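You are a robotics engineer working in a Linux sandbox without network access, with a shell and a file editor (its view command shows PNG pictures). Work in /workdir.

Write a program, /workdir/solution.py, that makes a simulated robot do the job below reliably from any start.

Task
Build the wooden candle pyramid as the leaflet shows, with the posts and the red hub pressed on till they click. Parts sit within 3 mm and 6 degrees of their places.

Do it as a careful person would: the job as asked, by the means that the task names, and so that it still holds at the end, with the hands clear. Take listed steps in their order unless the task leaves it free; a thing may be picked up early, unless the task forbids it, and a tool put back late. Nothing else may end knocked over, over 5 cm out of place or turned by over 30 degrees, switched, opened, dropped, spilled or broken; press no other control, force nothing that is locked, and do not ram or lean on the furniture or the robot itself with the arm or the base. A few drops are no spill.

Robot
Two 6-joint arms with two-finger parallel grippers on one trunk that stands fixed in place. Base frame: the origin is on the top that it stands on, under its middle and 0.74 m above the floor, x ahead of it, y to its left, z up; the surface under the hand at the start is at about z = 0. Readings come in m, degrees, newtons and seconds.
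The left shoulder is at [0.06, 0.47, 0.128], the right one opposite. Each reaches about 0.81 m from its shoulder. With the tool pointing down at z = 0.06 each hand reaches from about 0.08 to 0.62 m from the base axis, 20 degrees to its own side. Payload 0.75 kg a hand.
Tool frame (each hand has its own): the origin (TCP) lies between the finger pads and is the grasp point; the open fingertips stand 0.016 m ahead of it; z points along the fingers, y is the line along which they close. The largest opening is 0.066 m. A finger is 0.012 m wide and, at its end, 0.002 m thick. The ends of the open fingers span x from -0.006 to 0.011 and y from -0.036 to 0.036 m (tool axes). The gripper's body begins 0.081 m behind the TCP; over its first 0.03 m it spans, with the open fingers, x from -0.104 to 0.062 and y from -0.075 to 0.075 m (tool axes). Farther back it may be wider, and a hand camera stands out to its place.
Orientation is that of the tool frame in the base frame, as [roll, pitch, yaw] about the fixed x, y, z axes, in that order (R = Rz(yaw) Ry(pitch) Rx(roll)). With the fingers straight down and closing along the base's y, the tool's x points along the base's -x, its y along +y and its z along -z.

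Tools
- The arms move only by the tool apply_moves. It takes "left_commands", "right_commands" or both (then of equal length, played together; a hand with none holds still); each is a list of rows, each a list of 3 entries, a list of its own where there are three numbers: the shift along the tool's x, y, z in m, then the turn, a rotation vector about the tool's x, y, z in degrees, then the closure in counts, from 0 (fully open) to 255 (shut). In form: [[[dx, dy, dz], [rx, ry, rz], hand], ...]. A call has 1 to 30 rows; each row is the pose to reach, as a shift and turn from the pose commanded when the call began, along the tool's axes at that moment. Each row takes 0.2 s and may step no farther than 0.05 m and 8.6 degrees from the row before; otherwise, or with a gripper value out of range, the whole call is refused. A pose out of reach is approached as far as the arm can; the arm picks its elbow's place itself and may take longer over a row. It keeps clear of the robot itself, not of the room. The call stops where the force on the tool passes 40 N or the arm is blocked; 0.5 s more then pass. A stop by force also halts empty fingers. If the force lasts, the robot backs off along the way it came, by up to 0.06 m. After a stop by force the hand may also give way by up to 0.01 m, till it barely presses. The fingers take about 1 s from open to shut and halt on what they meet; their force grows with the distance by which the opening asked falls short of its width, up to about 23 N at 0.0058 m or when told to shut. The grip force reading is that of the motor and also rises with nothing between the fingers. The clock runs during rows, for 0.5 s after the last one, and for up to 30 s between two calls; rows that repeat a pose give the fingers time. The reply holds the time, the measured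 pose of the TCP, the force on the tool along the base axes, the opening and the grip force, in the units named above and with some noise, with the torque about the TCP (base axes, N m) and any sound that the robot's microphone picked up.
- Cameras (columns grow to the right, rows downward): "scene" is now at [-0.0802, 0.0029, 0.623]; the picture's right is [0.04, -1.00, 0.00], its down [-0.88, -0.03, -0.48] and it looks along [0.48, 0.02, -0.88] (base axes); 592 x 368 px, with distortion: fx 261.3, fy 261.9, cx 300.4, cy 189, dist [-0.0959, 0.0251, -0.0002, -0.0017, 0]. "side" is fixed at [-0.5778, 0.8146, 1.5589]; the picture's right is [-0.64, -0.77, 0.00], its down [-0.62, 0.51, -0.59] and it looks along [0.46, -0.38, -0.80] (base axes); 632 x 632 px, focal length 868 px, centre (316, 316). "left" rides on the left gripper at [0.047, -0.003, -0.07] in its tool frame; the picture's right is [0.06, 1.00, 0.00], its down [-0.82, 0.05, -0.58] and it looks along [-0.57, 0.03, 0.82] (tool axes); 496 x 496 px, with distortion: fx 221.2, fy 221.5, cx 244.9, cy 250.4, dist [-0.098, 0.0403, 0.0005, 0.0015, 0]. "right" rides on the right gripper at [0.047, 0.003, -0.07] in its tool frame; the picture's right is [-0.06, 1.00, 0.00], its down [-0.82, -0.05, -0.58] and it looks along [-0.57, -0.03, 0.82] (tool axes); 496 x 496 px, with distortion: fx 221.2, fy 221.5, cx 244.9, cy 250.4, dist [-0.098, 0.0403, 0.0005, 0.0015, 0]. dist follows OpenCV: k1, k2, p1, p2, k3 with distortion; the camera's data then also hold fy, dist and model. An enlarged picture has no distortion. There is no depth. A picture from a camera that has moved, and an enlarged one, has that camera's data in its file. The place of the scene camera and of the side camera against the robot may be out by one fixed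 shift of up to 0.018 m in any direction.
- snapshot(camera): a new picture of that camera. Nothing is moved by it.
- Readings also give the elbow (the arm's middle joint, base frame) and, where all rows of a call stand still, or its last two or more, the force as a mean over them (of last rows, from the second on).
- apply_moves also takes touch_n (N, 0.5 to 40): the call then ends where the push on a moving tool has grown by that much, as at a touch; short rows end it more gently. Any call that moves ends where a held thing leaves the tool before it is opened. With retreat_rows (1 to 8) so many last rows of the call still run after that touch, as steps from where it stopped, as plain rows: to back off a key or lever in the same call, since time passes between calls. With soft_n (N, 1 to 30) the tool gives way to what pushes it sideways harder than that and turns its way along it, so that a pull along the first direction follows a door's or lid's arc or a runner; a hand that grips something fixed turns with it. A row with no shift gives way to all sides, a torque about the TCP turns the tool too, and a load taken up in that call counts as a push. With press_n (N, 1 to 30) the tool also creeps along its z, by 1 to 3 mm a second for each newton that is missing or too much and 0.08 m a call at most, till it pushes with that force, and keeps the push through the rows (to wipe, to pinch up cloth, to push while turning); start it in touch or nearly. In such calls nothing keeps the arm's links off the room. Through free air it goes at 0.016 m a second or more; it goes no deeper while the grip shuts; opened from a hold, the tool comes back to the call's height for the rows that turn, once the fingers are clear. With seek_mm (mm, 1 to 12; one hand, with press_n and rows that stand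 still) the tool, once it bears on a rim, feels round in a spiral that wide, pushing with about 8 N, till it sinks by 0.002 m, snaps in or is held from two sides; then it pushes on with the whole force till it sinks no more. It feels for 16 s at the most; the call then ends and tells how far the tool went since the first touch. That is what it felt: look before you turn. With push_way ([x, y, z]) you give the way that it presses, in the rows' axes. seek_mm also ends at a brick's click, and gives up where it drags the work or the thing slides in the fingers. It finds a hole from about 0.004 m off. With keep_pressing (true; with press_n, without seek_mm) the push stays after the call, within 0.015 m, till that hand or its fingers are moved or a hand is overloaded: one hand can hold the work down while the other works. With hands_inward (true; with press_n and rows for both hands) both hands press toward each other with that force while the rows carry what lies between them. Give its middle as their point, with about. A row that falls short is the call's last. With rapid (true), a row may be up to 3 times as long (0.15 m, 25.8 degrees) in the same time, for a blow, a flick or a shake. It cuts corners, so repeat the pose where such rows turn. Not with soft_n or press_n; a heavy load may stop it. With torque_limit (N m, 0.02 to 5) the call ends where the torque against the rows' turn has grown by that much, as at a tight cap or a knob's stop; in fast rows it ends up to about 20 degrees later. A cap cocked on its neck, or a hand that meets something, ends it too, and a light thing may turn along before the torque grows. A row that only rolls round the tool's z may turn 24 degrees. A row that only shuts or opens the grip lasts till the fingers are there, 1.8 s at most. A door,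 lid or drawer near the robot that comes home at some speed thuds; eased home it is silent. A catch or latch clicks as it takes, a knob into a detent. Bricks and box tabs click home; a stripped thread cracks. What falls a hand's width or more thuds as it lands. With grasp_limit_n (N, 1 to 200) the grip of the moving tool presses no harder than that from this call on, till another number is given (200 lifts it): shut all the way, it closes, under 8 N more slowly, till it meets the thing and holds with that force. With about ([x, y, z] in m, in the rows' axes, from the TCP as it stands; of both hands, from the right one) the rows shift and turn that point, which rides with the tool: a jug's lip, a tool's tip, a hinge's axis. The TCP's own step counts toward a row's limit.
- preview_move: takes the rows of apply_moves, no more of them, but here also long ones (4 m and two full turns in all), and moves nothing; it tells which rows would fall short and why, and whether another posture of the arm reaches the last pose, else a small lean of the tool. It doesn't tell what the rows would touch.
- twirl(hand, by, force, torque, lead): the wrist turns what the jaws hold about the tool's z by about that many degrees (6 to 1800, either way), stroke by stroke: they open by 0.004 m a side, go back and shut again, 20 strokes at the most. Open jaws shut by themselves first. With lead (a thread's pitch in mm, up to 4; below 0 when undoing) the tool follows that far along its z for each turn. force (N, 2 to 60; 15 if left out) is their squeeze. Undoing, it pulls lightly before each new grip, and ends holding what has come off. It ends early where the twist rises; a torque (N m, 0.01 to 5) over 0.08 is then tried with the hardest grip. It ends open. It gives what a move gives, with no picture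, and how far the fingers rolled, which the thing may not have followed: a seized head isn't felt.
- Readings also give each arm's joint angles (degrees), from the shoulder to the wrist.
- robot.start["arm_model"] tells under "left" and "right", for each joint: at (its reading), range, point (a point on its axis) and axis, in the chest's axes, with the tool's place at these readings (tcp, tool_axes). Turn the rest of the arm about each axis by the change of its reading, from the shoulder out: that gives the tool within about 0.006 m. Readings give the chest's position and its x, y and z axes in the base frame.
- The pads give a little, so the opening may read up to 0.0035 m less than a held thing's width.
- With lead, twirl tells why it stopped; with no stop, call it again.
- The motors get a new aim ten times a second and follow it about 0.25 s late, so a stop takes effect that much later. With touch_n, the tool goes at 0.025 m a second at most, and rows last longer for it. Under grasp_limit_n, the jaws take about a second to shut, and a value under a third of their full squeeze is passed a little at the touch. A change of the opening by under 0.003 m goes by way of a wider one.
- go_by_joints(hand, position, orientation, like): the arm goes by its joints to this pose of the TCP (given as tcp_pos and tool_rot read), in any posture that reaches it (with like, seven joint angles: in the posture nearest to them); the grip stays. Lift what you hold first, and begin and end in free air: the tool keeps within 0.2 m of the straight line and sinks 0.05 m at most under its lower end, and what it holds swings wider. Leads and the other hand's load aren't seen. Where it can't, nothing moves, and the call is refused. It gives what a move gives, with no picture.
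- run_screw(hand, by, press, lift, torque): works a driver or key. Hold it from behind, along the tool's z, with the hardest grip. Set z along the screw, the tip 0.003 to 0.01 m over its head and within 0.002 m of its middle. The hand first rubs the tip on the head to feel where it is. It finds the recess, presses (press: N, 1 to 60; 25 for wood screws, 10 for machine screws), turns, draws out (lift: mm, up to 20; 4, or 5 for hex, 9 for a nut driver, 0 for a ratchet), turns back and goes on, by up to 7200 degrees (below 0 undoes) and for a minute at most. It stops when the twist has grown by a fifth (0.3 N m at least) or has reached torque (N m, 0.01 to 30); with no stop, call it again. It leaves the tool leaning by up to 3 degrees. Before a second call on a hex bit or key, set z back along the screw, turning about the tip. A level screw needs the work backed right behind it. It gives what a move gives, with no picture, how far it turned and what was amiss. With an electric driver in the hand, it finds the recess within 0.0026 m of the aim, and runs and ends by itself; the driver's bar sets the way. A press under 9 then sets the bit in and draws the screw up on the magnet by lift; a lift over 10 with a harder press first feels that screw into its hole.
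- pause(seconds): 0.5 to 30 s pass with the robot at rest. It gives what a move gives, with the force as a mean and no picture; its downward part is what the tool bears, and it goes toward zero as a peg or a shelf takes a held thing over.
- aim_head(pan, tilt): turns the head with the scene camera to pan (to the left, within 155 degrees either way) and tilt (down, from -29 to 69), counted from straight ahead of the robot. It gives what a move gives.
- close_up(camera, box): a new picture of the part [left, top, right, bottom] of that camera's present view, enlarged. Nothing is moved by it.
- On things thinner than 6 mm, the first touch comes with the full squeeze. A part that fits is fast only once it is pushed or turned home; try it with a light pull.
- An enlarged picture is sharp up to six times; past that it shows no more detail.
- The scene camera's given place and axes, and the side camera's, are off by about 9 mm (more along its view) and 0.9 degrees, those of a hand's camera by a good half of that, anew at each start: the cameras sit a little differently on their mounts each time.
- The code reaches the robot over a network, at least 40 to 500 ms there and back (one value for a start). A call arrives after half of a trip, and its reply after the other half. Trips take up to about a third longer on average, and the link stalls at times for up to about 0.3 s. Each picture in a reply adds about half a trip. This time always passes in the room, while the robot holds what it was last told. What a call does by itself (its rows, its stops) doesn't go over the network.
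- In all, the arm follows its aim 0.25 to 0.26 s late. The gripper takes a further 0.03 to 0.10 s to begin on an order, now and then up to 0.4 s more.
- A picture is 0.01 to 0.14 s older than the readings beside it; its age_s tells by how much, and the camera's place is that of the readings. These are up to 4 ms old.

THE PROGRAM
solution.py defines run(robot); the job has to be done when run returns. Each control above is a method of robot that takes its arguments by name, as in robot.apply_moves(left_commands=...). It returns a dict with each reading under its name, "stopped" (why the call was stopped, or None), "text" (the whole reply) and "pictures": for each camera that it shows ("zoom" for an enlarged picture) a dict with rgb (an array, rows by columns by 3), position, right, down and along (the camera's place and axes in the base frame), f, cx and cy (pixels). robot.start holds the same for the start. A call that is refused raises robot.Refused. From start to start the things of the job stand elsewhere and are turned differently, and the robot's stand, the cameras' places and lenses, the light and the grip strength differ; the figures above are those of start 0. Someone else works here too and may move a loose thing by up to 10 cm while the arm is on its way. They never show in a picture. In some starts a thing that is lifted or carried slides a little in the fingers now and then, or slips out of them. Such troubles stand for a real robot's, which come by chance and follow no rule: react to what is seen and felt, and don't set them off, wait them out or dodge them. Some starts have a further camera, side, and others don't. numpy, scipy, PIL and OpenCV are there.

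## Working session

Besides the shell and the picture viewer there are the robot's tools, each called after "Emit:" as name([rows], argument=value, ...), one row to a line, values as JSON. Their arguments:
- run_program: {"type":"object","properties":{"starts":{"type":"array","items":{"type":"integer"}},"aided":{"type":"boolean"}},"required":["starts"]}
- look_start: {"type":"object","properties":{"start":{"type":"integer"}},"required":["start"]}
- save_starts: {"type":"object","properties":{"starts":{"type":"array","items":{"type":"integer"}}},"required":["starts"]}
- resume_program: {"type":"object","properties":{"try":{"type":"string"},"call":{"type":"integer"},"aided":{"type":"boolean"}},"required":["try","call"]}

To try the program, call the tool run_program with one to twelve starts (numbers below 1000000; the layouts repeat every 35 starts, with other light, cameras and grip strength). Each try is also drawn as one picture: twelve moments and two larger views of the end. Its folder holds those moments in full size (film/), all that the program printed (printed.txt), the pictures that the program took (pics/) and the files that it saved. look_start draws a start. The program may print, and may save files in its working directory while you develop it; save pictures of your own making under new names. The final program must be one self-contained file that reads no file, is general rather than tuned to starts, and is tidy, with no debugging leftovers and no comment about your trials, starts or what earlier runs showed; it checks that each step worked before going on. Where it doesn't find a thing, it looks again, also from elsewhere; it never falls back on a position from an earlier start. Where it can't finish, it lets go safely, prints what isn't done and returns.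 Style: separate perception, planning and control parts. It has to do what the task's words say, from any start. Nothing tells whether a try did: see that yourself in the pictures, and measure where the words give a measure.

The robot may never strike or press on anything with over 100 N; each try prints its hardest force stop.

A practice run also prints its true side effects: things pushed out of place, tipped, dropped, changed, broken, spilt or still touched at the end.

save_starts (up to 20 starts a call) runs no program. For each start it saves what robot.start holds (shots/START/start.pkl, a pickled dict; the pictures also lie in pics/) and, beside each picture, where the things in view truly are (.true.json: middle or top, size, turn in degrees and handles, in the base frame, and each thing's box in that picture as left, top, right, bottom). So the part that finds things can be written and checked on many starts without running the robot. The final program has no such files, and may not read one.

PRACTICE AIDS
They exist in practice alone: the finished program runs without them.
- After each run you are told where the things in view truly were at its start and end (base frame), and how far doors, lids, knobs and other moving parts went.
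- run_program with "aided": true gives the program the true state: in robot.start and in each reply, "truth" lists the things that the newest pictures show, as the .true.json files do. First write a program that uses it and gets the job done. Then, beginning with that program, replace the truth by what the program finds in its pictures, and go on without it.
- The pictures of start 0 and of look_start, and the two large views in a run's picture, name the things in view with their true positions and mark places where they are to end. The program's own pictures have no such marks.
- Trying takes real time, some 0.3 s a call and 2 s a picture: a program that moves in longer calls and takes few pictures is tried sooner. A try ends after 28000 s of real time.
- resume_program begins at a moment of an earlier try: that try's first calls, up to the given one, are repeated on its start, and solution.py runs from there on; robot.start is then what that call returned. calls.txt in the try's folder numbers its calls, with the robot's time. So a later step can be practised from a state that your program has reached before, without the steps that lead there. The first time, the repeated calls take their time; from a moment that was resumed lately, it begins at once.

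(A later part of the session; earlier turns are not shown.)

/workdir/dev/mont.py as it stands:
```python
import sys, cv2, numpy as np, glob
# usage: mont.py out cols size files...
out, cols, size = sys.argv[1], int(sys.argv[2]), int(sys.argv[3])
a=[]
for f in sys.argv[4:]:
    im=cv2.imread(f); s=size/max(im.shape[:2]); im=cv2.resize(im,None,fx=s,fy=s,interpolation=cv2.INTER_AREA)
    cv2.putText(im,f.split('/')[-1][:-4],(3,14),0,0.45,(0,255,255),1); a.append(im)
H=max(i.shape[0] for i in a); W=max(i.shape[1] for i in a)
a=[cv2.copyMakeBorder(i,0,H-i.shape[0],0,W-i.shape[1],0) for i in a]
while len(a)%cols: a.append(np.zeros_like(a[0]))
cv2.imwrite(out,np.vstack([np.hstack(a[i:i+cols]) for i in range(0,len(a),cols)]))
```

Emit:
run_program(starts=[145,149,61,20,30], aided=true)

```text
start 145: the program ran to its end; ended at 1024 s after 570 calls; force stops 0; side effects: none; picture: runs/037_start145/film.png
truly, at the start (base frame, m): pyramid base middle [0.34, 0.023, 0.016], turned -90.0 degrees; turntable middle [0.392, -0.173, 0.076], turned 84.0 degrees; wooden snowman middle [0.172, -0.113, 0.025], turned 2.0 degrees; wooden snowman middle [0.253, -0.277, 0.025], turned 160.0 degrees; wooden snowman middle [0.211, -0.425, 0.025], turned -96.0 degrees; small red candle middle [0.183, -0.042, 0.028], turned -98.0 degrees; small red candle middle [0.225, -0.143, 0.028], turned -108.0 degrees; red crossbar middle [0.276, 0.27, 0.006], turned -94.0 degrees; wooden vane middle [0.205, 0.455, 0.006], turned -142.0 degrees; wooden vane middle [0.148, 0.305, 0.006], turned -159.0 degrees; wooden vane middle [0.503, 0.492, 0.006], turned 71.0 degrees; wooden vane middle [0.11, 0.117, 0.006], turned 159.0 degrees; wooden vane middle [0.483, 0.283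, 0.006], turned 47.0 degrees; wooden vane middle [0.364, 0.215, 0.02], turned -174.0 degrees; turned post middle [0.315, -0.257, 0.061], turned -66.0 degrees; turned post middle [0.415, -0.41, 0.061], turned -64.0 degrees
truly, at the end (base frame, m): pyramid base middle [0.34, 0.023, 0.016], turned -90.0 degrees; turntable middle [0.34, 0.023, 0.095], turned -100.0 degrees; wooden snowman middle [0.352, -0.01, 0.052], turned 142.0 degrees; wooden snowman middle [0.362, 0.049, 0.052], turned 73.0 degrees; wooden snowman middle [0.306, 0.028, 0.052], turned 80.0 degrees; small red candle middle [0.422, 0.023, 0.046], turned -130.0 degrees; small red candle middle [0.258, 0.022, 0.046], turned -98.0 degrees; red crossbar middle [0.34, 0.023, 0.127], turned -90.0 degrees; wooden vane middle [0.403, 0.045, 0.175], turned 20.0 degrees; wooden vane middle [0.39, -0.02, 0.174], turned -40.0 degrees; wooden vane middle [0.328, -0.043, 0.175], turned -100.0 degrees; wooden vane middle [0.352, 0.088, 0.175], turned 80.0 degrees; wooden vane middle [0.277, 0.0, 0.174], turned -160.0 degrees; wooden vane middle [0.289, 0.065, 0.174], turned 140.0 degrees; turned post middle [0.34, 0.097, 0.077], turned -21.0 degrees; turned post middle [0.34, -0.051, 0.077], turned -19.0 degrees
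The pyramid is built.

start 149: the program ran to its end; ended at 1118 s after 701 calls; force stops 0; side effects: none; picture: runs/037_start149/film.png
truly, at the start (base frame, m): pyramid base middle [0.34, 0.023, 0.016], turned -90.0 degrees; turntable middle [0.527, -0.154, 0.076], turned 71.0 degrees; wooden snowman middle [0.236, -0.26, 0.025], turned -178.0 degrees; wooden snowman middle [0.181, 0.111, 0.025], turned 80.0 degrees; wooden snowman middle [0.522, -0.355, 0.025], turned 89.0 degrees; small red candle middle [0.351, -0.116, 0.028], turned 4.0 degrees; small red candle middle [0.398, -0.31, 0.028], turned 157.0 degrees; red crossbar middle [0.149, 0.209, 0.006], turned 25.0 degrees; wooden vane middle [0.512, 0.08, 0.006], turned -80.0 degrees; wooden vane middle [0.495, 0.313, 0.006], turned 173.0 degrees; wooden vane middle [0.498, 0.492, 0.006], turned 26.0 degrees; wooden vane middle [0.351, 0.29, 0.02], turned -178.0 degrees; wooden vane middle [0.141, 0.337, 0.006], turned 44.0 degrees; wooden vane middle [0.469, 0.231, 0.006], turned 47.0 degrees; turned post middle [0.351, -0.255, 0.061], turned -127.0 degrees; turned post middle [0.524, -0.317, 0.061], turned -91.0 degrees
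truly, at the end (base frame, m): pyramid base middle [0.34, 0.023, 0.016], turned -90.0 degrees; turntable middle [0.34, 0.023, 0.095], turned -55.0 degrees; wooden snowman middle [0.372, 0.009, 0.052], turned 79.0 degrees; wooden snowman middle [0.337, 0.057, 0.052], turned -80.0 degrees; wooden snowman middle [0.313, 0.004, 0.052], turned 18.0 degrees; small red candle middle [0.259, 0.023, 0.046], turned 23.0 degrees; small red candle middle [0.423, 0.023, 0.046], turned -124.0 degrees; red crossbar middle [0.341, 0.023, 0.127], turned 90.0 degrees; wooden vane middle [0.329, -0.042, 0.174], turned -100.0 degrees; wooden vane middle [0.391, -0.019, 0.174], turned -40.0 degrees; wooden vane middle [0.278, 0.001, 0.175], turned -160.0 degrees; wooden vane middle [0.403, 0.046, 0.175], turned 20.0 degrees; wooden vane middle [0.353, 0.089, 0.175], turned 80.0 degrees; wooden vane middle [0.29, 0.066, 0.174], turned 140.0 degrees; turned post middle [0.341, 0.097, 0.077], turned -98.0 degrees; turned post middle [0.34, -0.051, 0.077], turned -46.0 degrees
Setback: the right arm has no free way
The pyramid is built.

start 61: the program ran to its end; ended at 1109 s after 641 calls; force stops 0; side effects: none; picture: runs/037_start61/film.png
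truly, at the start (base frame, m): pyramid base middle [0.256, -0.097, 0.016], turned -82.0 degrees; turntable middle [0.499, -0.201, 0.076], turned -94.0 degrees; wooden snowman middle [0.196, -0.377, 0.025], turned -41.0 degrees; wooden snowman middle [0.367, -0.353, 0.025], turned -72.0 degrees; wooden snowman middle [0.187, -0.266, 0.025], turned 91.0 degrees; small red candle middle [0.079, -0.231, 0.028], turned -23.0 degrees; small red candle middle [0.558, -0.443, 0.028], turned -156.0 degrees; red crossbar middle [0.088, 0.128, 0.006], turned -175.0 degrees; wooden vane middle [0.457, 0.406, 0.006], turned -115.0 degrees; wooden vane middle [0.32, 0.293, 0.02], turned -180.0 degrees; wooden vane middle [0.32, 0.243, 0.02], turned -180.0 degrees; wooden vane middle [0.427, 0.259, 0.006], turned -101.0 degrees; wooden vane middle [0.291, 0.125, 0.006], turned 68.0 degrees; wooden vane middle [0.041, 0.248, 0.006], turned 169.0 degrees; turned post middle [0.233, -0.294, 0.061], turned -86.0 degrees; turned post middle [0.377, -0.429, 0.061], turned -50.0 degrees
truly, at the end (base frame, m): pyramid base middle [0.256, -0.097, 0.016], turned -82.0 degrees; turntable middle [0.256, -0.097, 0.095], turned 152.0 degrees; wooden snowman middle [0.222, -0.097, 0.052], turned 8.0 degrees; wooden snowman middle [0.273, -0.067, 0.052], turned -164.0 degrees; wooden snowman middle [0.274, -0.126, 0.052], turned -88.0 degrees; small red candle middle [0.338, -0.086, 0.046], turned -52.0 degrees; small red candle middle [0.175, -0.107, 0.046], turned -69.0 degrees; red crossbar middle [0.256, -0.097, 0.127], turned 98.0 degrees; wooden vane middle [0.323, -0.096, 0.174], turned 1.0 degrees; wooden vane middle [0.222, -0.04, 0.175], turned 121.0 degrees; wooden vane middle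 [0.19, -0.098, 0.174], turned -179.0 degrees; wooden vane middle [0.289, -0.039, 0.174], turned 61.0 degrees; wooden vane middle [0.29, -0.153, 0.175], turned -59.0 degrees; wooden vane middle [0.224, -0.154, 0.174], turned -119.0 degrees; turned post middle [0.266, -0.17, 0.077], turned -79.0 degrees; turned post middle [0.247, -0.023, 0.077], turned 19.0 degrees
Setback: the snowman has turned in the fingers
Setback: stopped in row 26 (left hand): the held thing left the tool; the commanded pose is now the measured one
Setback: the seat is out of reach as the vane is held
The pyramid is built.

start 20: the program ran to its end; ended at 941 s after 606 calls; force stops 0; side effects: none; picture: runs/037_start20/film.png
truly, at the start (base frame, m): pyramid base middle [0.218, -0.092, 0.016], turned -6.0 degrees; turntable middle [0.387, -0.581, 0.076], turned 161.0 degrees; wooden snowman middle [0.429, -0.297, 0.025], turned 5.0 degrees; wooden snowman middle [0.521, -0.36, 0.025], turned 45.0 degrees; wooden snowman middle [0.206, -0.459, 0.01], turned 72.0 degrees; small red candle middle [0.334, -0.475, 0.028], turned 30.0 degrees; small red candle middle [0.213, -0.477, 0.028], turned -23.0 degrees; red crossbar middle [0.072, 0.215, 0.006], turned 148.0 degrees; wooden vane middle [0.214, 0.319, 0.006], turned -81.0 degrees; wooden vane middle [0.466, 0.203, 0.006], turned -108.0 degrees; wooden vane middle [0.241, 0.117, 0.006], turned 90.0 degrees; wooden vane middle [0.3, 0.283, 0.006], turned -84.0 degrees; wooden vane middle [0.451, 0.05, 0.006], turned 78.0 degrees; wooden vane middle [0.392, -0.08, 0.006], turned 42.0 degrees; turned post middle [0.243, -0.293, 0.061], turned -74.0 degrees; turned post middle [0.33, -0.386, 0.061], turned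 -64.0 degrees
truly, at the end (base frame, m): pyramid base middle [0.219, -0.091, 0.016], turned -6.0 degrees; turntable middle [0.219, -0.091, 0.095], turned 72.0 degrees; wooden snowman middle [0.251, -0.102, 0.052], turned 121.0 degrees; wooden snowman middle [0.211, -0.058, 0.052], turned 11.0 degrees; wooden snowman middle [0.193, -0.114, 0.052], turned -136.0 degrees; small red candle middle [0.21, -0.173, 0.046], turned 89.0 degrees; small red candle middle [0.227, -0.01, 0.046], turned 34.0 degrees; red crossbar middle [0.219, -0.091, 0.127], turned -6.0 degrees; wooden vane middle [0.216, -0.157, 0.174], turned -92.0 degrees; wooden vane middle [0.221, -0.025, 0.175], turned 88.0 degrees; wooden vane middle [0.277, -0.06, 0.175], turned 28.0 degrees; wooden vane middle [0.16, -0.122, 0.175], turned -152.0 degrees; wooden vane middle [0.162, -0.056, 0.174], turned 148.0 degrees; wooden vane middle [0.275, -0.126, 0.174], turned -32.0 degrees; turned post middle [0.292, -0.099, 0.077], turned -96.0 degrees; turned post middle [0.145, -0.084, 0.077], turned -11.0 degrees
Setback: no snowman can be brought to its place
Setback: no snowman can be brought to its place
Setback: no snowman can be brought to its place
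The pyramid is built.

start 30: the program ran to its end; ended at 2258 s after 1566 calls; force stops 0; side effects: pyramid post on the floor; picture: runs/037_start30/film.png
truly, at the start (base frame, m): pyramid base middle [0.328, 0.007, 0.016], turned -96.0 degrees; turntable middle [0.439, -0.255, 0.076], turned -82.0 degrees; wooden snowman middle [0.527, -0.272, 0.025], turned -154.0 degrees; wooden snowman middle [0.225, -0.152, 0.025], turned -12.0 degrees; wooden snowman middle [0.293, -0.311, 0.025], turned 116.0 degrees; small red candle middle [0.44, -0.456, 0.028], turned 104.0 degrees; small red candle middle [0.183, 0.051, 0.028], turned -10.0 degrees; red crossbar middle [0.142, 0.215, 0.006], turned 1.0 degrees; wooden vane middle [0.401, 0.547, 0.006], turned 21.0 degrees; wooden vane middle [0.369, 0.393, 0.02], turned 180.0 degrees; wooden vane middle [0.252, 0.398, 0.006], turned -59.0 degrees; wooden vane middle [0.316, 0.275, 0.006], turned 151.0 degrees; wooden vane middle [0.492, 0.322, 0.006], turned 132.0 degrees; wooden vane middle [0.19, 0.273, 0.006], turned 140.0 degrees; turned post middle [0.438, -0.164, 0.061], turned -62.0 degrees; turned post middle [0.387, -0.373, 0.061], turned -57.0 degrees
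truly, at the end (base frame, m): pyramid base middle [0.329, 0.007, 0.016], turned -96.0 degrees; turntable middle [0.329, 0.007, 0.095], turned -16.0 degrees; wooden snowman middle [0.32, -0.026, 0.052], turned -123.0 degrees; wooden snowman middle [0.305, 0.031, 0.052], turned 46.0 degrees; wooden snowman middle [0.361, 0.015, 0.052], turned -56.0 degrees; small red candle middle [0.44, -0.457, 0.028], turned 104.0 degrees; small red candle middle [0.183, 0.051, 0.028], turned -10.0 degrees; red crossbar middle [0.142, 0.215, 0.006], turned 1.0 degrees; wooden vane middle [0.401, 0.547, 0.006], turned 21.0 degrees; wooden vane middle [0.369, 0.393, 0.02], turned 180.0 degrees; wooden vane middle [0.252, 0.398, 0.006], turned -59.0 degrees; wooden vane middle [0.316, 0.275, 0.006], turned 151.0 degrees; wooden vane middle [0.492, 0.322, 0.006], turned 132.0 degrees; wooden vane middle [0.19, 0.273, 0.006], turned 140.0 degrees; turned post middle [-0.147, 0.129, -0.73], turned -127.0 degrees; turned post middle [0.337, 0.08, 0.077], turned 130.0 degrees
Setback: the base is not where it was
Setback: the post has turned in the fingers
Setback: the post has turned in the fingers
Setback: the post has turned in the fingers
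Setback: the post would not go in
Setback: stopped in row 11 (right hand): the held thing left the tool; the commanded pose is now the measured one
Setback: the post is not where it was
Setback: the post has turned in the fingers
Setback: the post has turned in the fingers
Setback: the post would not go in
Setback: the post would not go in
Setback: the post has turned in the fingers
Setback: the post has turned in the fingers
Setback: the post has turned in the fingers
Setback: the post has turned in the fingers
Setback: the post has turned in the fingers
Setback: the post has turned in the fingers
Setback: the post has turned in the fingers
Setback: the post has turned in the fingers
Setback: the post has turned in the fingers
Setback: the post would not go in
Setback: the post has turned in the fingers
Setback: the post has turned in the fingers
Setback: the post would not go in
Setback: the post would not go in
Setback: the post has turned in the fingers
Setback: the post has turned in the fingers
Setback: the post has turned in the fingers
Setback: the post has turned in the fingers
Setback: the post has turned in the fingers
Setback: the post has turned in the fingers
Setback: the post has turned in the fingers
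Setback: the post has turned in the fingers
Setback: the post is not in the hand as it should be
Setback: the post is not in the hand as it should be
Setback: the post is not in the hand as it should be
Setback: the post is not in the hand as it should be
Setback: the post is not in the hand as it should be
Setback: the post did not stay where it was put
Setback: no post can be brought to its place
Not done: fitting 1 x post, fitting 2 x candle, fitting 1 x crossbar, fitting 1 x hub, fitting 6 x vane
```

```bash
cd /workdir && grep -n "=====\|SETBACK\|prepared\|mount\|base error\|TRUTH\|----- " runs/037_start30/log.txt | cut -c1-200 | head -50
```

```text
42:[30|35] mount left True [ 1.96 -2.12 -7.05 -0.04 -0.16 -0.23]
50:[41|59] mount right True [ 1.14  3.62 -1.12 -0.23 -0.08  0.17]
58:[49|79] prepared; lost [] offsets [-0.38 -0.17  0.14  0.05 -1.18  1.93] [-1.57 -0.07 -0.32  6.6   0.78  2.17] table (array([ -57.44, -578.78,   -0.  ]), array([785.21, 627.65,   0.  ]))
59:[49|79]   base error [-7.94  6.49]
61:[50|79] ===== PICK turntable right cost 2.3 grip 0 spare False at [ 439.8 -257.7    0. ] yaw 38 tilt 0.0 
69:[60|96] ----- FIT turntable right [329.2   8.3  17.7] yaw 106 tilt 0.3
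117:[94|142] !!!!! SETBACK the base is not where it was
120:[99|149]   TRUTH [328.   7.  95.] -14.0 0 believed [331.    8.9  19.1] yaw 105 tilt 0.3
123:[101|156] ===== PICK snowman left cost 3.5 grip 2 spare False at [ 227.1 -151.7    0. ] yaw 0 tilt 0.0 
131:[111|173] ----- FIT snowman left [307.5  31.7  27. ] yaw 60 tilt 0.4
151:[125|193]   TRUTH [303.  30.  52.] 49.0 0 believed [306.5  30.1  26.7] yaw 60 tilt 0.9
154:[127|202] ===== PICK snowman right cost 4.8 grip 2 spare False at [ 529.3 -272.6   -0. ] yaw 0 tilt 0.0 
162:[136|216] ----- FIT snowman right [323.4 -26.1  26.4] yaw 31 tilt 0.3
180:[148|235]   TRUTH [319. -26.  52.] -123.0 0 believed [321.1 -25.3  27. ] yaw 28 tilt 0.2
182:[149|235] ===== PICK snowman right cost 6.9 grip 2 spare False at [ 294. -311.    0.] yaw -0 tilt 0.0 
190:[159|256] ----- FIT snowman right [363.6  15.1  26.7] yaw -166 tilt 0.2
235:[191|303]   TRUTH [360.  15.  52.] -56.0 0 believed [363.   14.7  27. ] yaw -166 tilt 0.7
237:[192|303] ===== PICK post right cost 0.3 grip 1 spare False at [ 440.2 -164.9    0. ] yaw 0 tilt 0.0 
245:[200|320] ----- FIT post right [313.2 -64.9  15.5] yaw 17 tilt 0.2
282:[226|351] !!!!! SETBACK the post has turned in the fingers
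283:[227|352] ----- FIT post right [313.6 -64.8  15.6] yaw -28 tilt 0.2
345:[272|408] !!!!! SETBACK the post has turned in the fingers
350:[277|416] ----- FIT post right [313.6 -64.5  15.7] yaw 122 tilt 0.2
378:[298|447] !!!!! SETBACK the post has turned in the fingers
379:[299|449] ----- FIT post right [313.3 -64.9  15.8] yaw -58 tilt 0.2
461:[356|519] !!!!! SETBACK the post would not go in
462:[357|520] ----- SET DOWN post [ 157.3 -251.2   11.6] yaw 15 tilt 91.2
465:[358|526] !!!!! SETBACK stopped in row 11 (right hand): the held thing left the tool; the commanded pose is now the measured one
474:[366|535] ===== PICK post right cost 1.7 grip 0 spare False at [ 387.3 -372.5    0. ] yaw 0 tilt 0.0 
480:[371|544] !!!!! SETBACK the post is not where it was
482:[372|544] ===== PICK post right cost 15.0 grip 29 spare True at [ 382.2 -364.4   11. ] yaw 107 tilt 91.4 spot
490:[380|559] ----- SET DOWN post [322.6 161.2   0. ] yaw 75 tilt 0.0
497:[389|577]   TRUTH [319. 161.  61.] -94.0 0 believed [323.7 161.4   1. ] yaw 75 tilt 0.2
500:[391|584] ===== PICK post left cost 0.8 grip 1 spare False at [323.7 161.4   1. ] yaw 75 tilt 0.2 
508:[399|598] ----- FIT post left [347.2  79.6  16.1] yaw 62 tilt 0.1
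534:[417|619] !!!!! SETBACK the post has turned in the fingers
535:[418|621] ----- FIT post left [347.3  79.4  16. ] yaw 107 tilt 0.1
561:[436|642] !!!!! SETBACK the post has turned in the fingers
566:[441|650] ----- FIT post left [314.4 -64.8  15.8] yaw 122 tilt 0.1
651:[501|723] !!!!! SETBACK the post would not go in
652:[502|724] ----- FIT post left [347.5  78.9  16. ] yaw -27 tilt 0.1
765:[590|840] !!!!! SETBACK the post would not go in
766:[591|841] ----- SET DOWN post [ 277.6 -198.8    0. ] yaw 45 tilt 0.0
773:[599|857]   TRUTH [ 273. -199.   61.] -124.0 0 believed [ 276.3 -200.3    0.1] yaw 45 tilt 0.3
776:[601|865] ===== PICK post right cost 1.7 grip 0 spare False at [ 276.3 -200.3    0.1] yaw 45 tilt 0.3 
784:[610|879] ----- FIT post right [315.1 -66.1  15.9] yaw 93 tilt 0.1
822:[637|913] !!!!! SETBACK the post has turned in the fingers
823:[638|915] ----- FIT post right [315.2 -65.9  15.8] yaw 123 tilt 0.1
848:[655|935] !!!!! SETBACK the post has turned in the fingers
853:[660|943] ----- FIT post right [315.1 -65.9  15.8] yaw 93 tilt 0.1
```

```bash
cd /workdir && cat src/d_vision.py
```

```text
# ======================================================================================
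# Perception: pictures, and fitting a solid's outline to them
# ======================================================================================

def ramp(value, width):
    return 0.5 + 0.5 * np.tanh(value / (2 * width))


class Palette:
    """One camera's colour cast, taken from the green of the table, and how dim white may look in it."""

    def __init__(self, rgb, dimmest):
        self.cast, self.dimmest = np.array([-0.17, -0.2], np.float32), dimmest
        for _ in range(3):
            red, blue, light = self.tones(rgb[::3, ::3])
            green = (red < 0.09) & (np.abs(blue) < 0.14) & (light > 3.8)
            if green.mean() > 0.03:
                self.cast += [np.median(red[green]), np.median(blue[green])]

    def tones(self, rgb):
        logs = np.log(rgb.astype(np.float32) + 6)
        return logs[..., 0] - logs[..., 1] - self.cast[0], logs[..., 2] - logs[..., 1] - self.cast[1], logs.max(-1)

    def likeness(self, rgb):
        """For each material, how much each pixel looks like it (0 to 1)."""
        rgb = cv2.GaussianBlur(rgb, (0, 0), 0.6)
        red, blue, light = self.tones(rgb)
        glare, burnt = ramp(light - 5.5, 0.02), ramp(rgb[..., 1] - np.float32(240), 4)
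        grey = ramp(red - 0.1, 0.02) * ramp(0.38 - red, 0.03) * ramp(blue + 0.07, 0.03)
        pit = ramp(cv2.morphologyEx(light, cv2.MORPH_BLACKHAT, np.ones((41, 41))) - 0.55, 0.06)
        looks = np.empty((11,) + red.shape, np.float32)
        looks[TABLE] = ramp(0.12 - red, 0.02) * ramp(blue + 0.25, 0.04) * (1 - glare)
        looks[WOOD] = (ramp(red - 0.23 + 0.15 * glare + 0.3 * burnt, 0.03) * ramp(0.72 - red, 0.04)
                       * ramp(0.02 + 0.15 * burnt - blue, 0.03) * ramp(blue + 0.62, 0.05))
        looks[RED] = ramp(red - 0.63, 0.05) * ramp(blue + 0.25, 0.05)
        looks[WHITE] = looks[PAPER] = np.maximum(grey, glare * ramp(blue + 0.07, 0.03)) * ramp(light - self.dimmest, 0.1)
        looks[BLACK] = looks[GRIPPER] = ramp(4.35 - light, 0.1) * ramp(0.5 - red, 0.05) * ramp(red - 0.07, 0.03)
        looks[BRASS] = ramp(red - 0.05, 0.05) * ramp(-0.5 - blue + 0.3 * glare, 0.06)
        looks[STEEL] = ramp(red - 0.04, 0.03) * ramp(0.4 - red, 0.03) * ramp(blue + 0.15, 0.04)
        looks[HOLE] = np.max([ramp(4.1 - light, 0.1), pit, 0.4 * looks[RED]], axis=0)
        looks[BROWN] = ramp(red - 0.4, 0.03) * ramp(0.72 - red, 0.04) * ramp(blue + 0.24, 0.03)
        return looks


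class View:
    """An undistorted picture. Points are given in the camera's frame."""

    def __init__(self, picture, palette):
        self.focal, self.centre = picture['f'], np.array([picture['cx'], picture['cy']])
        self.rgb = picture['rgb']
        if 'dist' in picture:
            lens = np.array([[self.focal, 0, self.centre[0]], [0, picture['fy'], self.centre[1]], [0, 0, 1]])
            plain = np.array([[self.focal, 0, self.centre[0]], [0, self.focal, self.centre[1]], [0, 0, 1]])
            self.rgb = cv2.undistort(self.rgb, lens, np.array(picture['dist']), None, plain)
        self.size = np.array(self.rgb.shape[1::-1])
        self.colour = cv2.cvtColor(self.rgb.astype(np.float32) / 255, cv2.COLOR_RGB2Lab)
        self.looks = palette.likeness(self.rgb)

    def project(self, points):
        return points[..., :2] / np.maximum(points[..., 2:], 1e-3) * self.focal + self.centre

    def rays(self, pixels):
        return unit(np.c_[(pixels - self.centre) / self.focal, np.ones(len(pixels))])

    def holds(self, pixels, margin=3):
        return ((pixels >= margin) & (pixels < self.size - 1 - margin)).all(-1)

    def like(self, material, pixels):
        column, row = np.moveaxis(np.clip(np.rint(pixels), 0, self.size - 1).astype(int), -1, 0)
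        return self.looks[material, row, column]


def cast_all(bodies, rays):
    """Distance, material, normal and index of the first of the (solid, frame) pairs on each ray."""
    count = len(rays)
    far, material, normal, which = np.full(count, np.inf), np.full(count, TABLE), np.zeros((count, 3)), np.full(count, -1)
    for index, (solid, frame) in enumerate(bodies):
        middle, radius = solid.bounds()
        middle = carry(frame, middle)
        near = np.flatnonzero(middle @ middle - np.maximum(rays @ middle, 0) ** 2 < radius ** 2)
        if len(near):
            reach, stuff, facing = solid.cast(inverse(frame)[:3, 3], rays[near] @ frame[:3, :3])
            first = reach < far[near]
            near = near[first]
            far[near], material[near], normal[near], which[near] = reach[first], stuff[first], facing[first], index
    return far, material, normal, which


class Outline:
    """Points on the visible edges of a solid in one view, with the material on either side."""

    def __init__(self, view, solid, frame, others=(), count=260):
        self.view = view
        eye = inverse(frame)[:3, 3]
        scale = norm(carry(frame, solid.bounds()[0])) / view.focal
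        points, tangents = solid.contours(eye, max(2.5 * scale, solid.bounds()[1] / 45))
        keep = view.holds(view.project(carry(frame, points)))
        points, tangents = points[keep], tangents[keep]
        keep = solid.cast(eye, unit(points - eye))[0] > np.linalg.norm(points - eye, axis=1) - 0.6
        points, tangents = points[keep], tangents[keep]
        seen = carry(frame, points)
        pixels = view.project(seen)
        along = unit(view.project(carry(frame, points + 0.1 * tangents)) - pixels)
        normals = np.c_[-along[:, 1], along[:, 0]]
        bodies = [(solid, frame), *others]
        back, front = (cast_all(bodies, view.rays(pixels + side * normals)) for side in (-0.8, 0.8))
        distance = np.linalg.norm(seen, axis=1)
        hidden = np.zeros(len(points), bool)
        for side in (-3, 3) if len(others) else ():
            far, material = cast_all(others, view.rays(pixels + side * normals))[:2]
            hidden |= (far < distance - 1.5) | ((material == GRIPPER) & (far < distance + 12))
        with np.errstate(invalid='ignore'):
            step = np.abs(back[0] - front[0]) > 5
        crease = (back[2] * front[2]).sum(1) < 0.45
        shows = (back[1] != front[1]) | ((step | crease) & (back[1] != GRIPPER))
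        keep = np.flatnonzero(shows & ~hidden & ((back[3] == 0) | (front[3] == 0)))
        keep = keep[np.linspace(0, len(keep) - 1, min(count, len(keep))).astype(int)]
        self.points, self.pixels, self.normals = points[keep], pixels[keep], normals[keep]
        self.sides = np.c_[back[1][keep], front[1][keep]]
        self.own = np.c_[back[3][keep] == 0, front[3][keep] == 0]
        self.plain = self.sides[:, 0] == self.sides[:, 1]
        self.frame, self.scale = frame, scale

    def search(self, reach, choices=4):
        """Finds the likeliest picture edges across each point."""
        view, steps = self.view, np.arange(-reach - 3, reach + 4)
        line = self.pixels[:, None] + self.normals[:, None] * steps[:, None]
        along = np.c_[self.normals[:, 1], -self.normals[:, 0]][:, None]
        colour = sum(cv2.remap(view.colour, (line + along * aside).astype(np.float32), None, cv2.INTER_LINEAR,
                               borderMode=cv2.BORDER_REPLICATE) for aside in (-1.5, 0, 1.5)) / 3
        slope = np.linalg.norm((colour[:, 2:] - colour[:, :-2]) * (0.6, 1, 1), axis=2)
        before, peak, after = slope[:, 1:-3], slope[:, 2:-2], slope[:, 3:-1]
        offset = steps[3:-3] + np.clip(0.5 * (before - after) / np.minimum(before - 2 * peak + after, -1e-6), -0.5, 0.5)
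        score = ((peak >= before) & (peak > after) & (peak > 1.2)) * peak / (peak + 4)
        length = 2 * reach + 1
        for side, starts in enumerate(((0, 1, 2), (4, 5, 6))):
            mine, theirs = (view.like(self.sides[:, k, None], line) for k in (side, 1 - side))
            near = np.max([mine[:, k:k + length] for k in starts], axis=0)
            alien = 1 - np.min([theirs[:, k:k + length] for k in starts], axis=0)
            score = score * np.where(self.own[:, side, None], 0.1 + 0.9 * near, 0.15 + 0.85 * np.maximum(near, 0.6 * alien))
        lighter = colour[:, 5:-1, 0] - colour[:, 1:-5, 0]
        gloomy = np.isin(self.sides, (HOLE, BLACK, GRIPPER)).astype(int)
        score = score * np.where(lighter * (gloomy[:, :1] - gloomy[:, 1:]) < 0, 0.2, 1)
        score = score * np.where(self.plain, 0.5, 1)[:, None]
        best = np.argsort(-score / (1 + (offset / reach) ** 2), axis=1)[:, :choices]
        self.offsets, self.scores = np.take_along_axis(offset, best, 1), np.take_along_axis(score, best, 1)
        return self

    def misses(self, frame, blur):
        """Each point's distance from its best edge, that edge's score, and how a step moves the point."""
        seen = carry(frame, self.points)
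        gaps = self.offsets - ((self.view.project(seen) - self.pixels) * self.normals).sum(1)[:, None]
        best = (self.scores / (1 + (gaps / blur) ** 2)).argmax(1)[:, None]
        gain = self.view.focal / seen[:, 2:]
        push = (gain * np.c_[self.normals, -(self.normals * seen[:, :2]).sum(1) / seen[:, 2]]) @ frame[:3, :3]
        return (np.take_along_axis(gaps, best, 1)[:, 0], np.take_along_axis(self.scores, best, 1)[:, 0],
                np.c_[push, np.radians(np.cross(self.points, push))])

    def scan(self, offsets, width):
        """How well the colours on both sides of the outline agree with each shift (camera frame)."""
        use = np.flatnonzero(~self.plain)
        use = use[::max(1, len(use) // 70)]
        if len(use) < 6:
            return np.zeros(len(offsets))
        pixels = self.view.project(carry(self.frame, self.points[use]) + offsets[:, None])
        agree = 1
        for side, sign in enumerate((-1, 1)):
            probe = pixels + sign * width * self.normals[use]
            mine, theirs = (self.view.like(self.sides[use, k], probe) for k in (side, 1 - side))
            agree = agree * np.where(self.own[use, side], mine, np.maximum(mine, 0.6 * (1 - theirs)))
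        return (agree * self.view.holds(pixels)).mean(1)


class Fit:
    """A solid's frame in the camera, refined on its edges from a start and a Gaussian prior."""

    ROUNDS = ((12, (8, 5, 3)), (6, (3, 2, 1.5)), (3, (1.2, 0.9, 0.9)))

    def __init__(self, sights, prior, spread, start=None, rounds=ROUNDS):
        self.frame = prior if start is None else start
        self.support, self.count, self.surprise = 0.0, 0, 0.0
        stiffness = np.linalg.inv(spread)
        for reach, blurs in rounds:
            outlines = [Outline(view, solid, self.frame, others) for view, solid, others in sights]
            self.outlines = outlines = [line.search(reach) for line in outlines if len(line.points) >= 8]
            if not outlines:
                self.support = 0.0
                return
            for blur in blurs:
                gap, score, slopes = map(np.concatenate, zip(*(line.misses(self.frame, blur) for line in outlines)))
                weight = score / (1 + (gap / blur) ** 2) ** 2 * min(1, 30 / len(gap))
                self.information, pull = slopes.T @ (slopes * weight[:, None]), slopes.T @ (weight * gap)
                step = np.linalg.solve(self.information + stiffness, pull + stiffness @ difference(self.frame, prior))
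                self.frame, self.pull = nudge(self.frame, step), pull - self.information @ step
        worth = np.where(np.concatenate([line.plain for line in outlines]), 0.3, 1)
        found = np.minimum(score / worth.clip(0.5) / 0.35, 1) / (1 + (gap / 1.3) ** 4)
        self.support, self.count = float(found @ worth / worth.sum()), float(worth.sum())
        step = difference(prior, self.frame)
        self.surprise = float(np.sqrt(step @ stiffness @ step))

    def merit(self):
        return self.support * self.count / (self.count + 10) - 0.002 * self.surprise ** 2

    def trusted(self):
        return self.support > 0.5 and self.count >= 14 and self.surprise < 7
```

```bash
cd /workdir && sed -n '1,122p' runs/037_start30/log.txt | grep -v presence | grep -i "base\|mount\|SETBACK\|=====\|lined\|stroke\|head says" | cut -c1-170 | head -70
```

```text
[9|11]   fit 2 scene base ok sup 0.92 n 219 sur 1.1 [ 3.13  3.47  2.85  0.35 -0.16  0.59]
[9|11]   turned base by 84.6 lead 2443
[9|11]   FOUND base [318.6   3.6   0. ] yaw 85 tilt 0.0
[30|35] mount left True [ 1.96 -2.12 -7.05 -0.04 -0.16 -0.23]
[32|41]   fit 20 left base ok sup 0.92 n 217 sur 1.2 [16.9  -8.86 -2.1   0.21 -0.84  1.67]
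[34|45]   fit 21 left base ok sup 0.96 n 222 sur 1.9 [-3.47 -0.81  0.57  0.65  0.27 -0.14]
[36|49]   fit 22 left base ok sup 0.94 n 221 sur 1.4 [-1.09 -1.1  -0.7  -0.19 -0.05  0.15]
[41|59] mount right True [ 1.14  3.62 -1.12 -0.23 -0.08  0.17]
[43|64]   fit 23 right base ok sup 0.49/0.80 n 218 sur 1.8 [-13.98  -7.62 -17.08  -5.96   3.17  -2.47]
[45|68]   fit 24 right base ok sup 0.81 n 223 sur 3.6 [10.49  2.33 12.6  -0.54 -0.51  0.78]
[47|72]   fit 25 right base ok sup 0.78 n 219 sur 2.2 [ 2.19 -4.22  4.38 -0.18 -0.27 -0.21]
[49|79]   base error [-7.94  6.49]
[50|79] ===== PICK turntable right cost 2.3 grip 0 spare False at [ 439.8 -257.7    0. ] yaw 38 tilt 0.0 
[62|102]   fit 30 right base ok sup 0.58/0.67 n 211 sur 0.7 [ 0.52 -0.58  1.93  0.54 -0.74  2.22]
[64|104]   fit 32 right base ok sup 0.57/0.60 n 212 sur 0.3 [ 1.19 -0.44  0.23  0.12  0.22  1.15]
[65|104]   head says [ 0.13  0.23  0.05 -0.09  0.03] 0.78/227 0.54/256
[66|107]   lined up in 3 [-0.65 -0.   -1.68 -0.    0.16  0.  ] aside [-0.1 -0. ]
[67|109]   stroke -8.8 [ 0.88  0.37 11.85  0.1  -0.22 -0.  ] F [ 0.  -0.2  8.1] gap 11.2 q [63. 23. 91. -4. 34. -6.]
[69|110]   fit 34 right base ok sup 0.62/0.63 n 215 sur 0.2 [ 1.28 -0.19 -0.06 -0.05  0.36  0.72]
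[71|113]   fit 36 right base ok sup 0.59/0.62 n 219 sur 0.6 [ 2.97 -0.42  0.72  0.13  1.36  0.31]
[72|113]   head says [ 0.05  0.04  0.   -0.01  0.01] 0.79/228 0.46/256
[73|116]   lined up in 3 [-0.41  0.39 -0.08  0.08  0.27  0.  ] aside [ 0.5  -0.03]
[74|117]   stroke -10.4 [ 2.29  0.15 11.62  0.11 -0.44 -0.  ] F [-0.2  0.6  8.1] gap 11.7 q [63. 23. 94. -4. 30. -6.]
[76|119]   fit 38 right base ok sup 0.62/0.64 n 217 sur 0.2 [ 1.12 -0.39  0.23  0.22  0.57  0.58]
[78|121]   fit 40 right base ok sup 0.57/0.60 n 219 sur 0.2 [ 0.35  0.12  0.38 -0.17  0.08  0.61]
[79|121]   head says [ 0.05  0.02 -0.   -0.01  0.01] 0.79/226 0.51/257
[79|121]   lined up in 2 [-0.47  0.03  0.35 -0.03 -0.04 -0.  ] aside [ 0.46 -0.93]
[80|124]   stroke -10.9 [ 2.36 -2.32 11.6  -0.16 -0.7  -0.  ] F [ 0.  -0.9  7.2] gap 11.7 q [63. 22. 97. -4. 25. -6.]
[82|126]   fit 42 right base ok sup 0.56/0.60 n 188 sur 0.3 [ 1.17 -0.42  0.32  0.25  0.39  1.07]
[84|128]   fit 44 right base ok sup 0.53/0.56 n 202 sur 0.2 [ 0.74 -0.21  0.18  0.05  0.24  1.17]
[85|128]   head says [ 0.04  0.01 -0.   -0.01  0.  ] 0.80/226 0.57/255
[91|139]   lined up in 8 [ 0.08 -0.19  0.25 -0.15 -0.04 -0.  ] aside [1.13 0.54]
[92|141]   stroke -10.8 [ 1.8  -0.93  5.43 -0.17 -0.01 -0.  ] F [1.  1.6 1.9] gap 11.7 q [63. 22. 99. -2. 21. -9.]
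[93|142]   stroke -7.4 [ 2.2  -0.98 -0.38 -0.21 -0.2  -0.  ] F [ 0.6 -0.3  4.3] gap 11.7 q [ 63.  22. 100.  -2.  19.  -9.]
[94|142]   fit 46 right base FAIL sup 0.46/0.55 n 208 sur 1.7 [ 9.65 -2.54 -0.42  0.69  2.96  1.44]
[94|142] !!!!! SETBACK the base is not where it was
```

```bash
cd /workdir && sed -n '237,300p' runs/037_start30/log.txt | grep -v "presence\|approach off" | cut -c1-170
```

```text
[192|303] ===== PICK post right cost 0.3 grip 1 spare False at [ 440.2 -164.9    0. ] yaw 0 tilt 0.0 
[192|303] travel right to [ 429. -176.   98.] [ 37.  14. 100.   4.  47. -10.] room 15.8 9.1
[194|312]   fit 89 right post ok sup 0.95 n 229 sur 1.0 [ 0.11  0.58  0.25  0.01 -0.12  0.03]
[196|314]   fit 90 right post ok sup 0.93 n 229 sur 0.5 [ 0.09 -0.   -0.16 -0.02 -0.01  0.06]
[197|316]   grasp miss [0.1  0.53 1.38 0.31 0.08 0.15] F [0.4 0.6 3.5] gap 35.5 q [ 41.  20.  99.  -3.  41. -11.]
[199|320]   glide off by [0.67 0.27 0.92]  F [ 0.7  0.5 -5.3] gap 13.5 q [ 41.  17.  96.  -4.  46. -11.]
[200|320]   fit 91 right post ok sup 0.90 n 222 sur 0.9 [ 0.22  0.47 -0.41 -0.46 -0.25  0.01]
[200|320]   in hand [ 0.43 -0.08  1.15 -0.15 -0.16  0.35] F [ 0.7  0.5 -5.3] gap 13.5 q [ 41.  17.  96.  -3.  47. -11.]
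[200|320] ----- FIT post right [313.2 -64.9  15.5] yaw 17 tilt 0.2
[200|320] travel right to [313. -66. 109.] [57. 14. 98.  2. 48. -5.] room 25.0 18.2
[202|323]   fit 92 right post ok sup 0.85 n 192 sur 0.2 [-0.04 -0.01 -0.04 -0.05  0.03  0.  ]
[202|323]   fit 93 right base ok sup 0.80 n 229 sur 1.5 [ 1.08 -0.84  0.13 -0.07 -0.08 -0.06]
[204|325]   fit 94 right post ok sup 0.84 n 181 sur 0.1 [-0.02 -0.01 -0.   -0.02  0.01  0.  ]
[204|325]   fit 95 right base ok sup 0.87 n 236 sur 1.0 [ 0.34 -0.08  0.09  0.01  0.03 -0.  ]
[205|325]   head says [ 0.03  0.01 -0.01  0.    0.03] 0.82/227 0.70/47
[206|327]   lined up in 3 [ 0.34 -0.29 -1.28  0.21 -0.09  0.  ] aside [-0.45 -0.  ]
[207|329]   stroke -9.2 [ 2.85 -0.13 11.73  0.16 -0.9  -0.  ] F [0.5 0.4 8.7] gap 13.5 q [ 60.  16. 100.  -4.  42.  -8.]
[208|330]   glide off by [0.4  0.38 0.97] [ 3.46  0.3  26.71  0.2  -1.12 -0.  ] F [ 0.3  1.4 -4.8] gap 13.5 q [60. 15. 99. -4. 45. -8.]
[209|330]   fit 96 right post ok sup 0.88 n 202 sur 1.6 [-2.16 -2.43  0.13 -3.53  3.05 -0.01]
[209|330]   fit 97 right base ok sup 0.81 n 230 sur 0.3 [ 0.06 -0.17 -0.04 -0.01 -0.   -0.01]
[211|332]   fit 98 right post ok sup 0.88 n 195 sur 0.3 [-0.    0.03 -0.   -0.06  0.04 -0.01]
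[211|332]   fit 99 right base ok sup 0.85 n 236 sur 0.8 [0.31 0.18 0.13 0.02 0.   0.02]
[212|332]   head says [-0.13 -0.16  0.11  0.01 -0.1 ] 0.81/226 0.81/85
[215|338]   lined up in 5 [ 0.24  0.16  0.29  0.04 -0.28 -0.  ] aside [-0.75  0.3 ]
[216|340]   stroke -10.8 [ 3.16  0.58 11.84  0.1  -1.23 -0.  ] F [0.5 0.  9.7] gap 13.6 q [ 60.  14. 105.  -2.  35. -10.]
[217|341]   glide off by [-0.11 -0.38  0.  ] [ 2.76  0.11 25.83  0.01 -0.94 -0.  ] F [ 0.2  0.  -5.1] gap 13.6 q [ 60.  12. 104.  -3.  38.  -9.]
[218|341]   fit 100 right post ok sup 0.85 n 209 sur 1.8 [-2.14 -2.45  0.11 -3.8   3.14  0.  ]
[218|341]   fit 101 right base ok sup 0.83 n 232 sur 0.4 [-0.04 -0.25 -0.01 -0.02  0.01 -0.01]
[220|343]   fit 102 right post ok sup 0.86 n 204 sur 0.4 [-0.02  0.04 -0.01 -0.1   0.1  -0.01]
[220|343]   fit 103 right base ok sup 0.82 n 238 sur 0.8 [ 0.31  0.    0.16  0.01 -0.01 -0.02]
[221|343]   head says [-0.06 -0.16  0.09  0.03  0.  ] 0.84/227 0.81/123
[223|348]   lined up in 4 [0.14 0.02 0.26 0.15 0.01 0.  ] aside [-1.35 -0.61]
[224|349]   stroke -10.8 [ 2.69 -0.64 12.19  0.04 -1.   -0.  ] F [-1.4 -0.9 10.3] gap 13.5 q [ 59.  12. 110.   1.  28. -13.]
[225|351]   glide off by [-1.17  1.02  0.13] [ 1.44  0.68 26.32  0.34 -0.92  0.  ] F [-0.3  0.  -5. ] gap 13.5 q [ 59.  10. 109.   2.  30. -13.]
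[226|351]   fit 104 right post ok sup 0.88 n 212 sur 1.7 [-2.28 -2.06  0.15 -3.22  3.45  0.07]
[226|351]   fit 105 right base ok sup 0.79 n 232 sur 0.5 [ 0.12 -0.27  0.06 -0.02 -0.   -0.01]
[226|351] !!!!! SETBACK the post has turned in the fingers
[227|352] ----- FIT post right [313.6 -64.8  15.6] yaw -28 tilt 0.2
[227|352] travel right to [309. -67. 108.] [ 69.  13. 103. -38.  46.  75.] room 13.7 18.5
[229|357]   fit 106 right post ok sup 0.90 n 209 sur 0.5 [-0.05  0.01 -0.01 -0.07  0.22  0.01]
[229|357]   fit 107 right base ok sup 0.78 n 217 sur 1.0 [ 0.74 -0.46 -0.   -0.05  0.02 -0.03]
[231|359]   fit 108 right post ok sup 0.89 n 191 sur 0.3 [ 0.02  0.04 -0.01  0.02  0.05  0.  ]
[231|359]   fit 109 right base ok sup 0.84 n 231 sur 1.0 [ 0.36 -0.23  0.12  0.    0.02 -0.02]
[232|359]   head says [ 0.04 -0.11 -0.02  0.04  0.02] 0.80/226 0.54/30
[233|362]   lined up in 3 [-0.1   0.11 -0.53  0.26  0.04  0.  ] aside [ 0.38 -0.18]
[234|363]   stroke -10.0 [ 1.83 -0.61 11.3  -0.45 -0.3  -0.  ] F [-1.3 -1.7 10.4] gap 13.5 q [ 72.  16. 105. -48.  43.  78.]
[235|365]   glide off by [ 0.51  0.19 -0.56] [ 2.57 -0.34 24.75 -0.37 -0.55 -0.  ] F [ 0.3  0.7 -4.8] gap 13.5 q [ 72.  15. 104. -47.  44.  76.]
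[236|365]   fit 110 right post ok sup 0.89 n 203 sur 0.5 [-0.58 -0.61 -0.03 -0.97  0.89  0.02]
[236|365]   fit 111 right base ok sup 0.82 n 224 sur 0.5 [-0.07 -0.3   0.03 -0.02  0.03  0.01]
[238|367]   fit 112 right post ok sup 0.88 n 191 sur 0.3 [ 0.   -0.    0.01  0.    0.07  0.  ]
[238|367]   fit 113 right base ok sup 0.83 n 235 sur 0.3 [ 0.09 -0.03  0.02  0.01  0.01  0.  ]
[239|367]   head says [ 0.02 -0.06 -0.01  0.02  0.01] 0.80/226 0.61/37
```

```bash
cd /workdir && python dev/mont.py /tmp/m.png 4 480 $(for i in 022 023 024 025 030 044 093 095; do echo runs/037_start30/fits/$i.jpg; done); grep -n "base" runs/037_start30/log.txt | grep -v presence | sed -n 20,32p | cut -c1-150
```

```text
117:[94|142] !!!!! SETBACK the base is not where it was
248:[202|323]   fit 93 right base ok sup 0.80 n 229 sur 1.5 [ 1.08 -0.84  0.13 -0.07 -0.08 -0.06]
251:[204|325]   fit 95 right base ok sup 0.87 n 236 sur 1.0 [ 0.34 -0.08  0.09  0.01  0.03 -0.  ]
258:[209|330]   fit 97 right base ok sup 0.81 n 230 sur 0.3 [ 0.06 -0.17 -0.04 -0.01 -0.   -0.01]
261:[211|332]   fit 99 right base ok sup 0.85 n 236 sur 0.8 [0.31 0.18 0.13 0.02 0.   0.02]
270:[218|341]   fit 101 right base ok sup 0.83 n 232 sur 0.4 [-0.04 -0.25 -0.01 -0.02  0.01 -0.01]
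273:[220|343]   fit 103 right base ok sup 0.82 n 238 sur 0.8 [ 0.31  0.    0.16  0.01 -0.01 -0.02]
281:[226|351]   fit 105 right base ok sup 0.79 n 232 sur 0.5 [ 0.12 -0.27  0.06 -0.02 -0.   -0.01]
286:[229|357]   fit 107 right base ok sup 0.78 n 217 sur 1.0 [ 0.74 -0.46 -0.   -0.05  0.02 -0.03]
289:[231|359]   fit 109 right base ok sup 0.84 n 231 sur 1.0 [ 0.36 -0.23  0.12  0.    0.02 -0.02]
296:[236|365]   fit 111 right base ok sup 0.82 n 224 sur 0.5 [-0.07 -0.3   0.03 -0.02  0.03  0.01]
299:[238|367]   fit 113 right base ok sup 0.83 n 235 sur 0.3 [ 0.09 -0.03  0.02  0.01  0.01  0.  ]
308:[245|376]   fit 115 right base ok sup 0.82 n 220 sur 0.4 [-0.2   0.03 -0.1   0.02  0.05  0.01]
```

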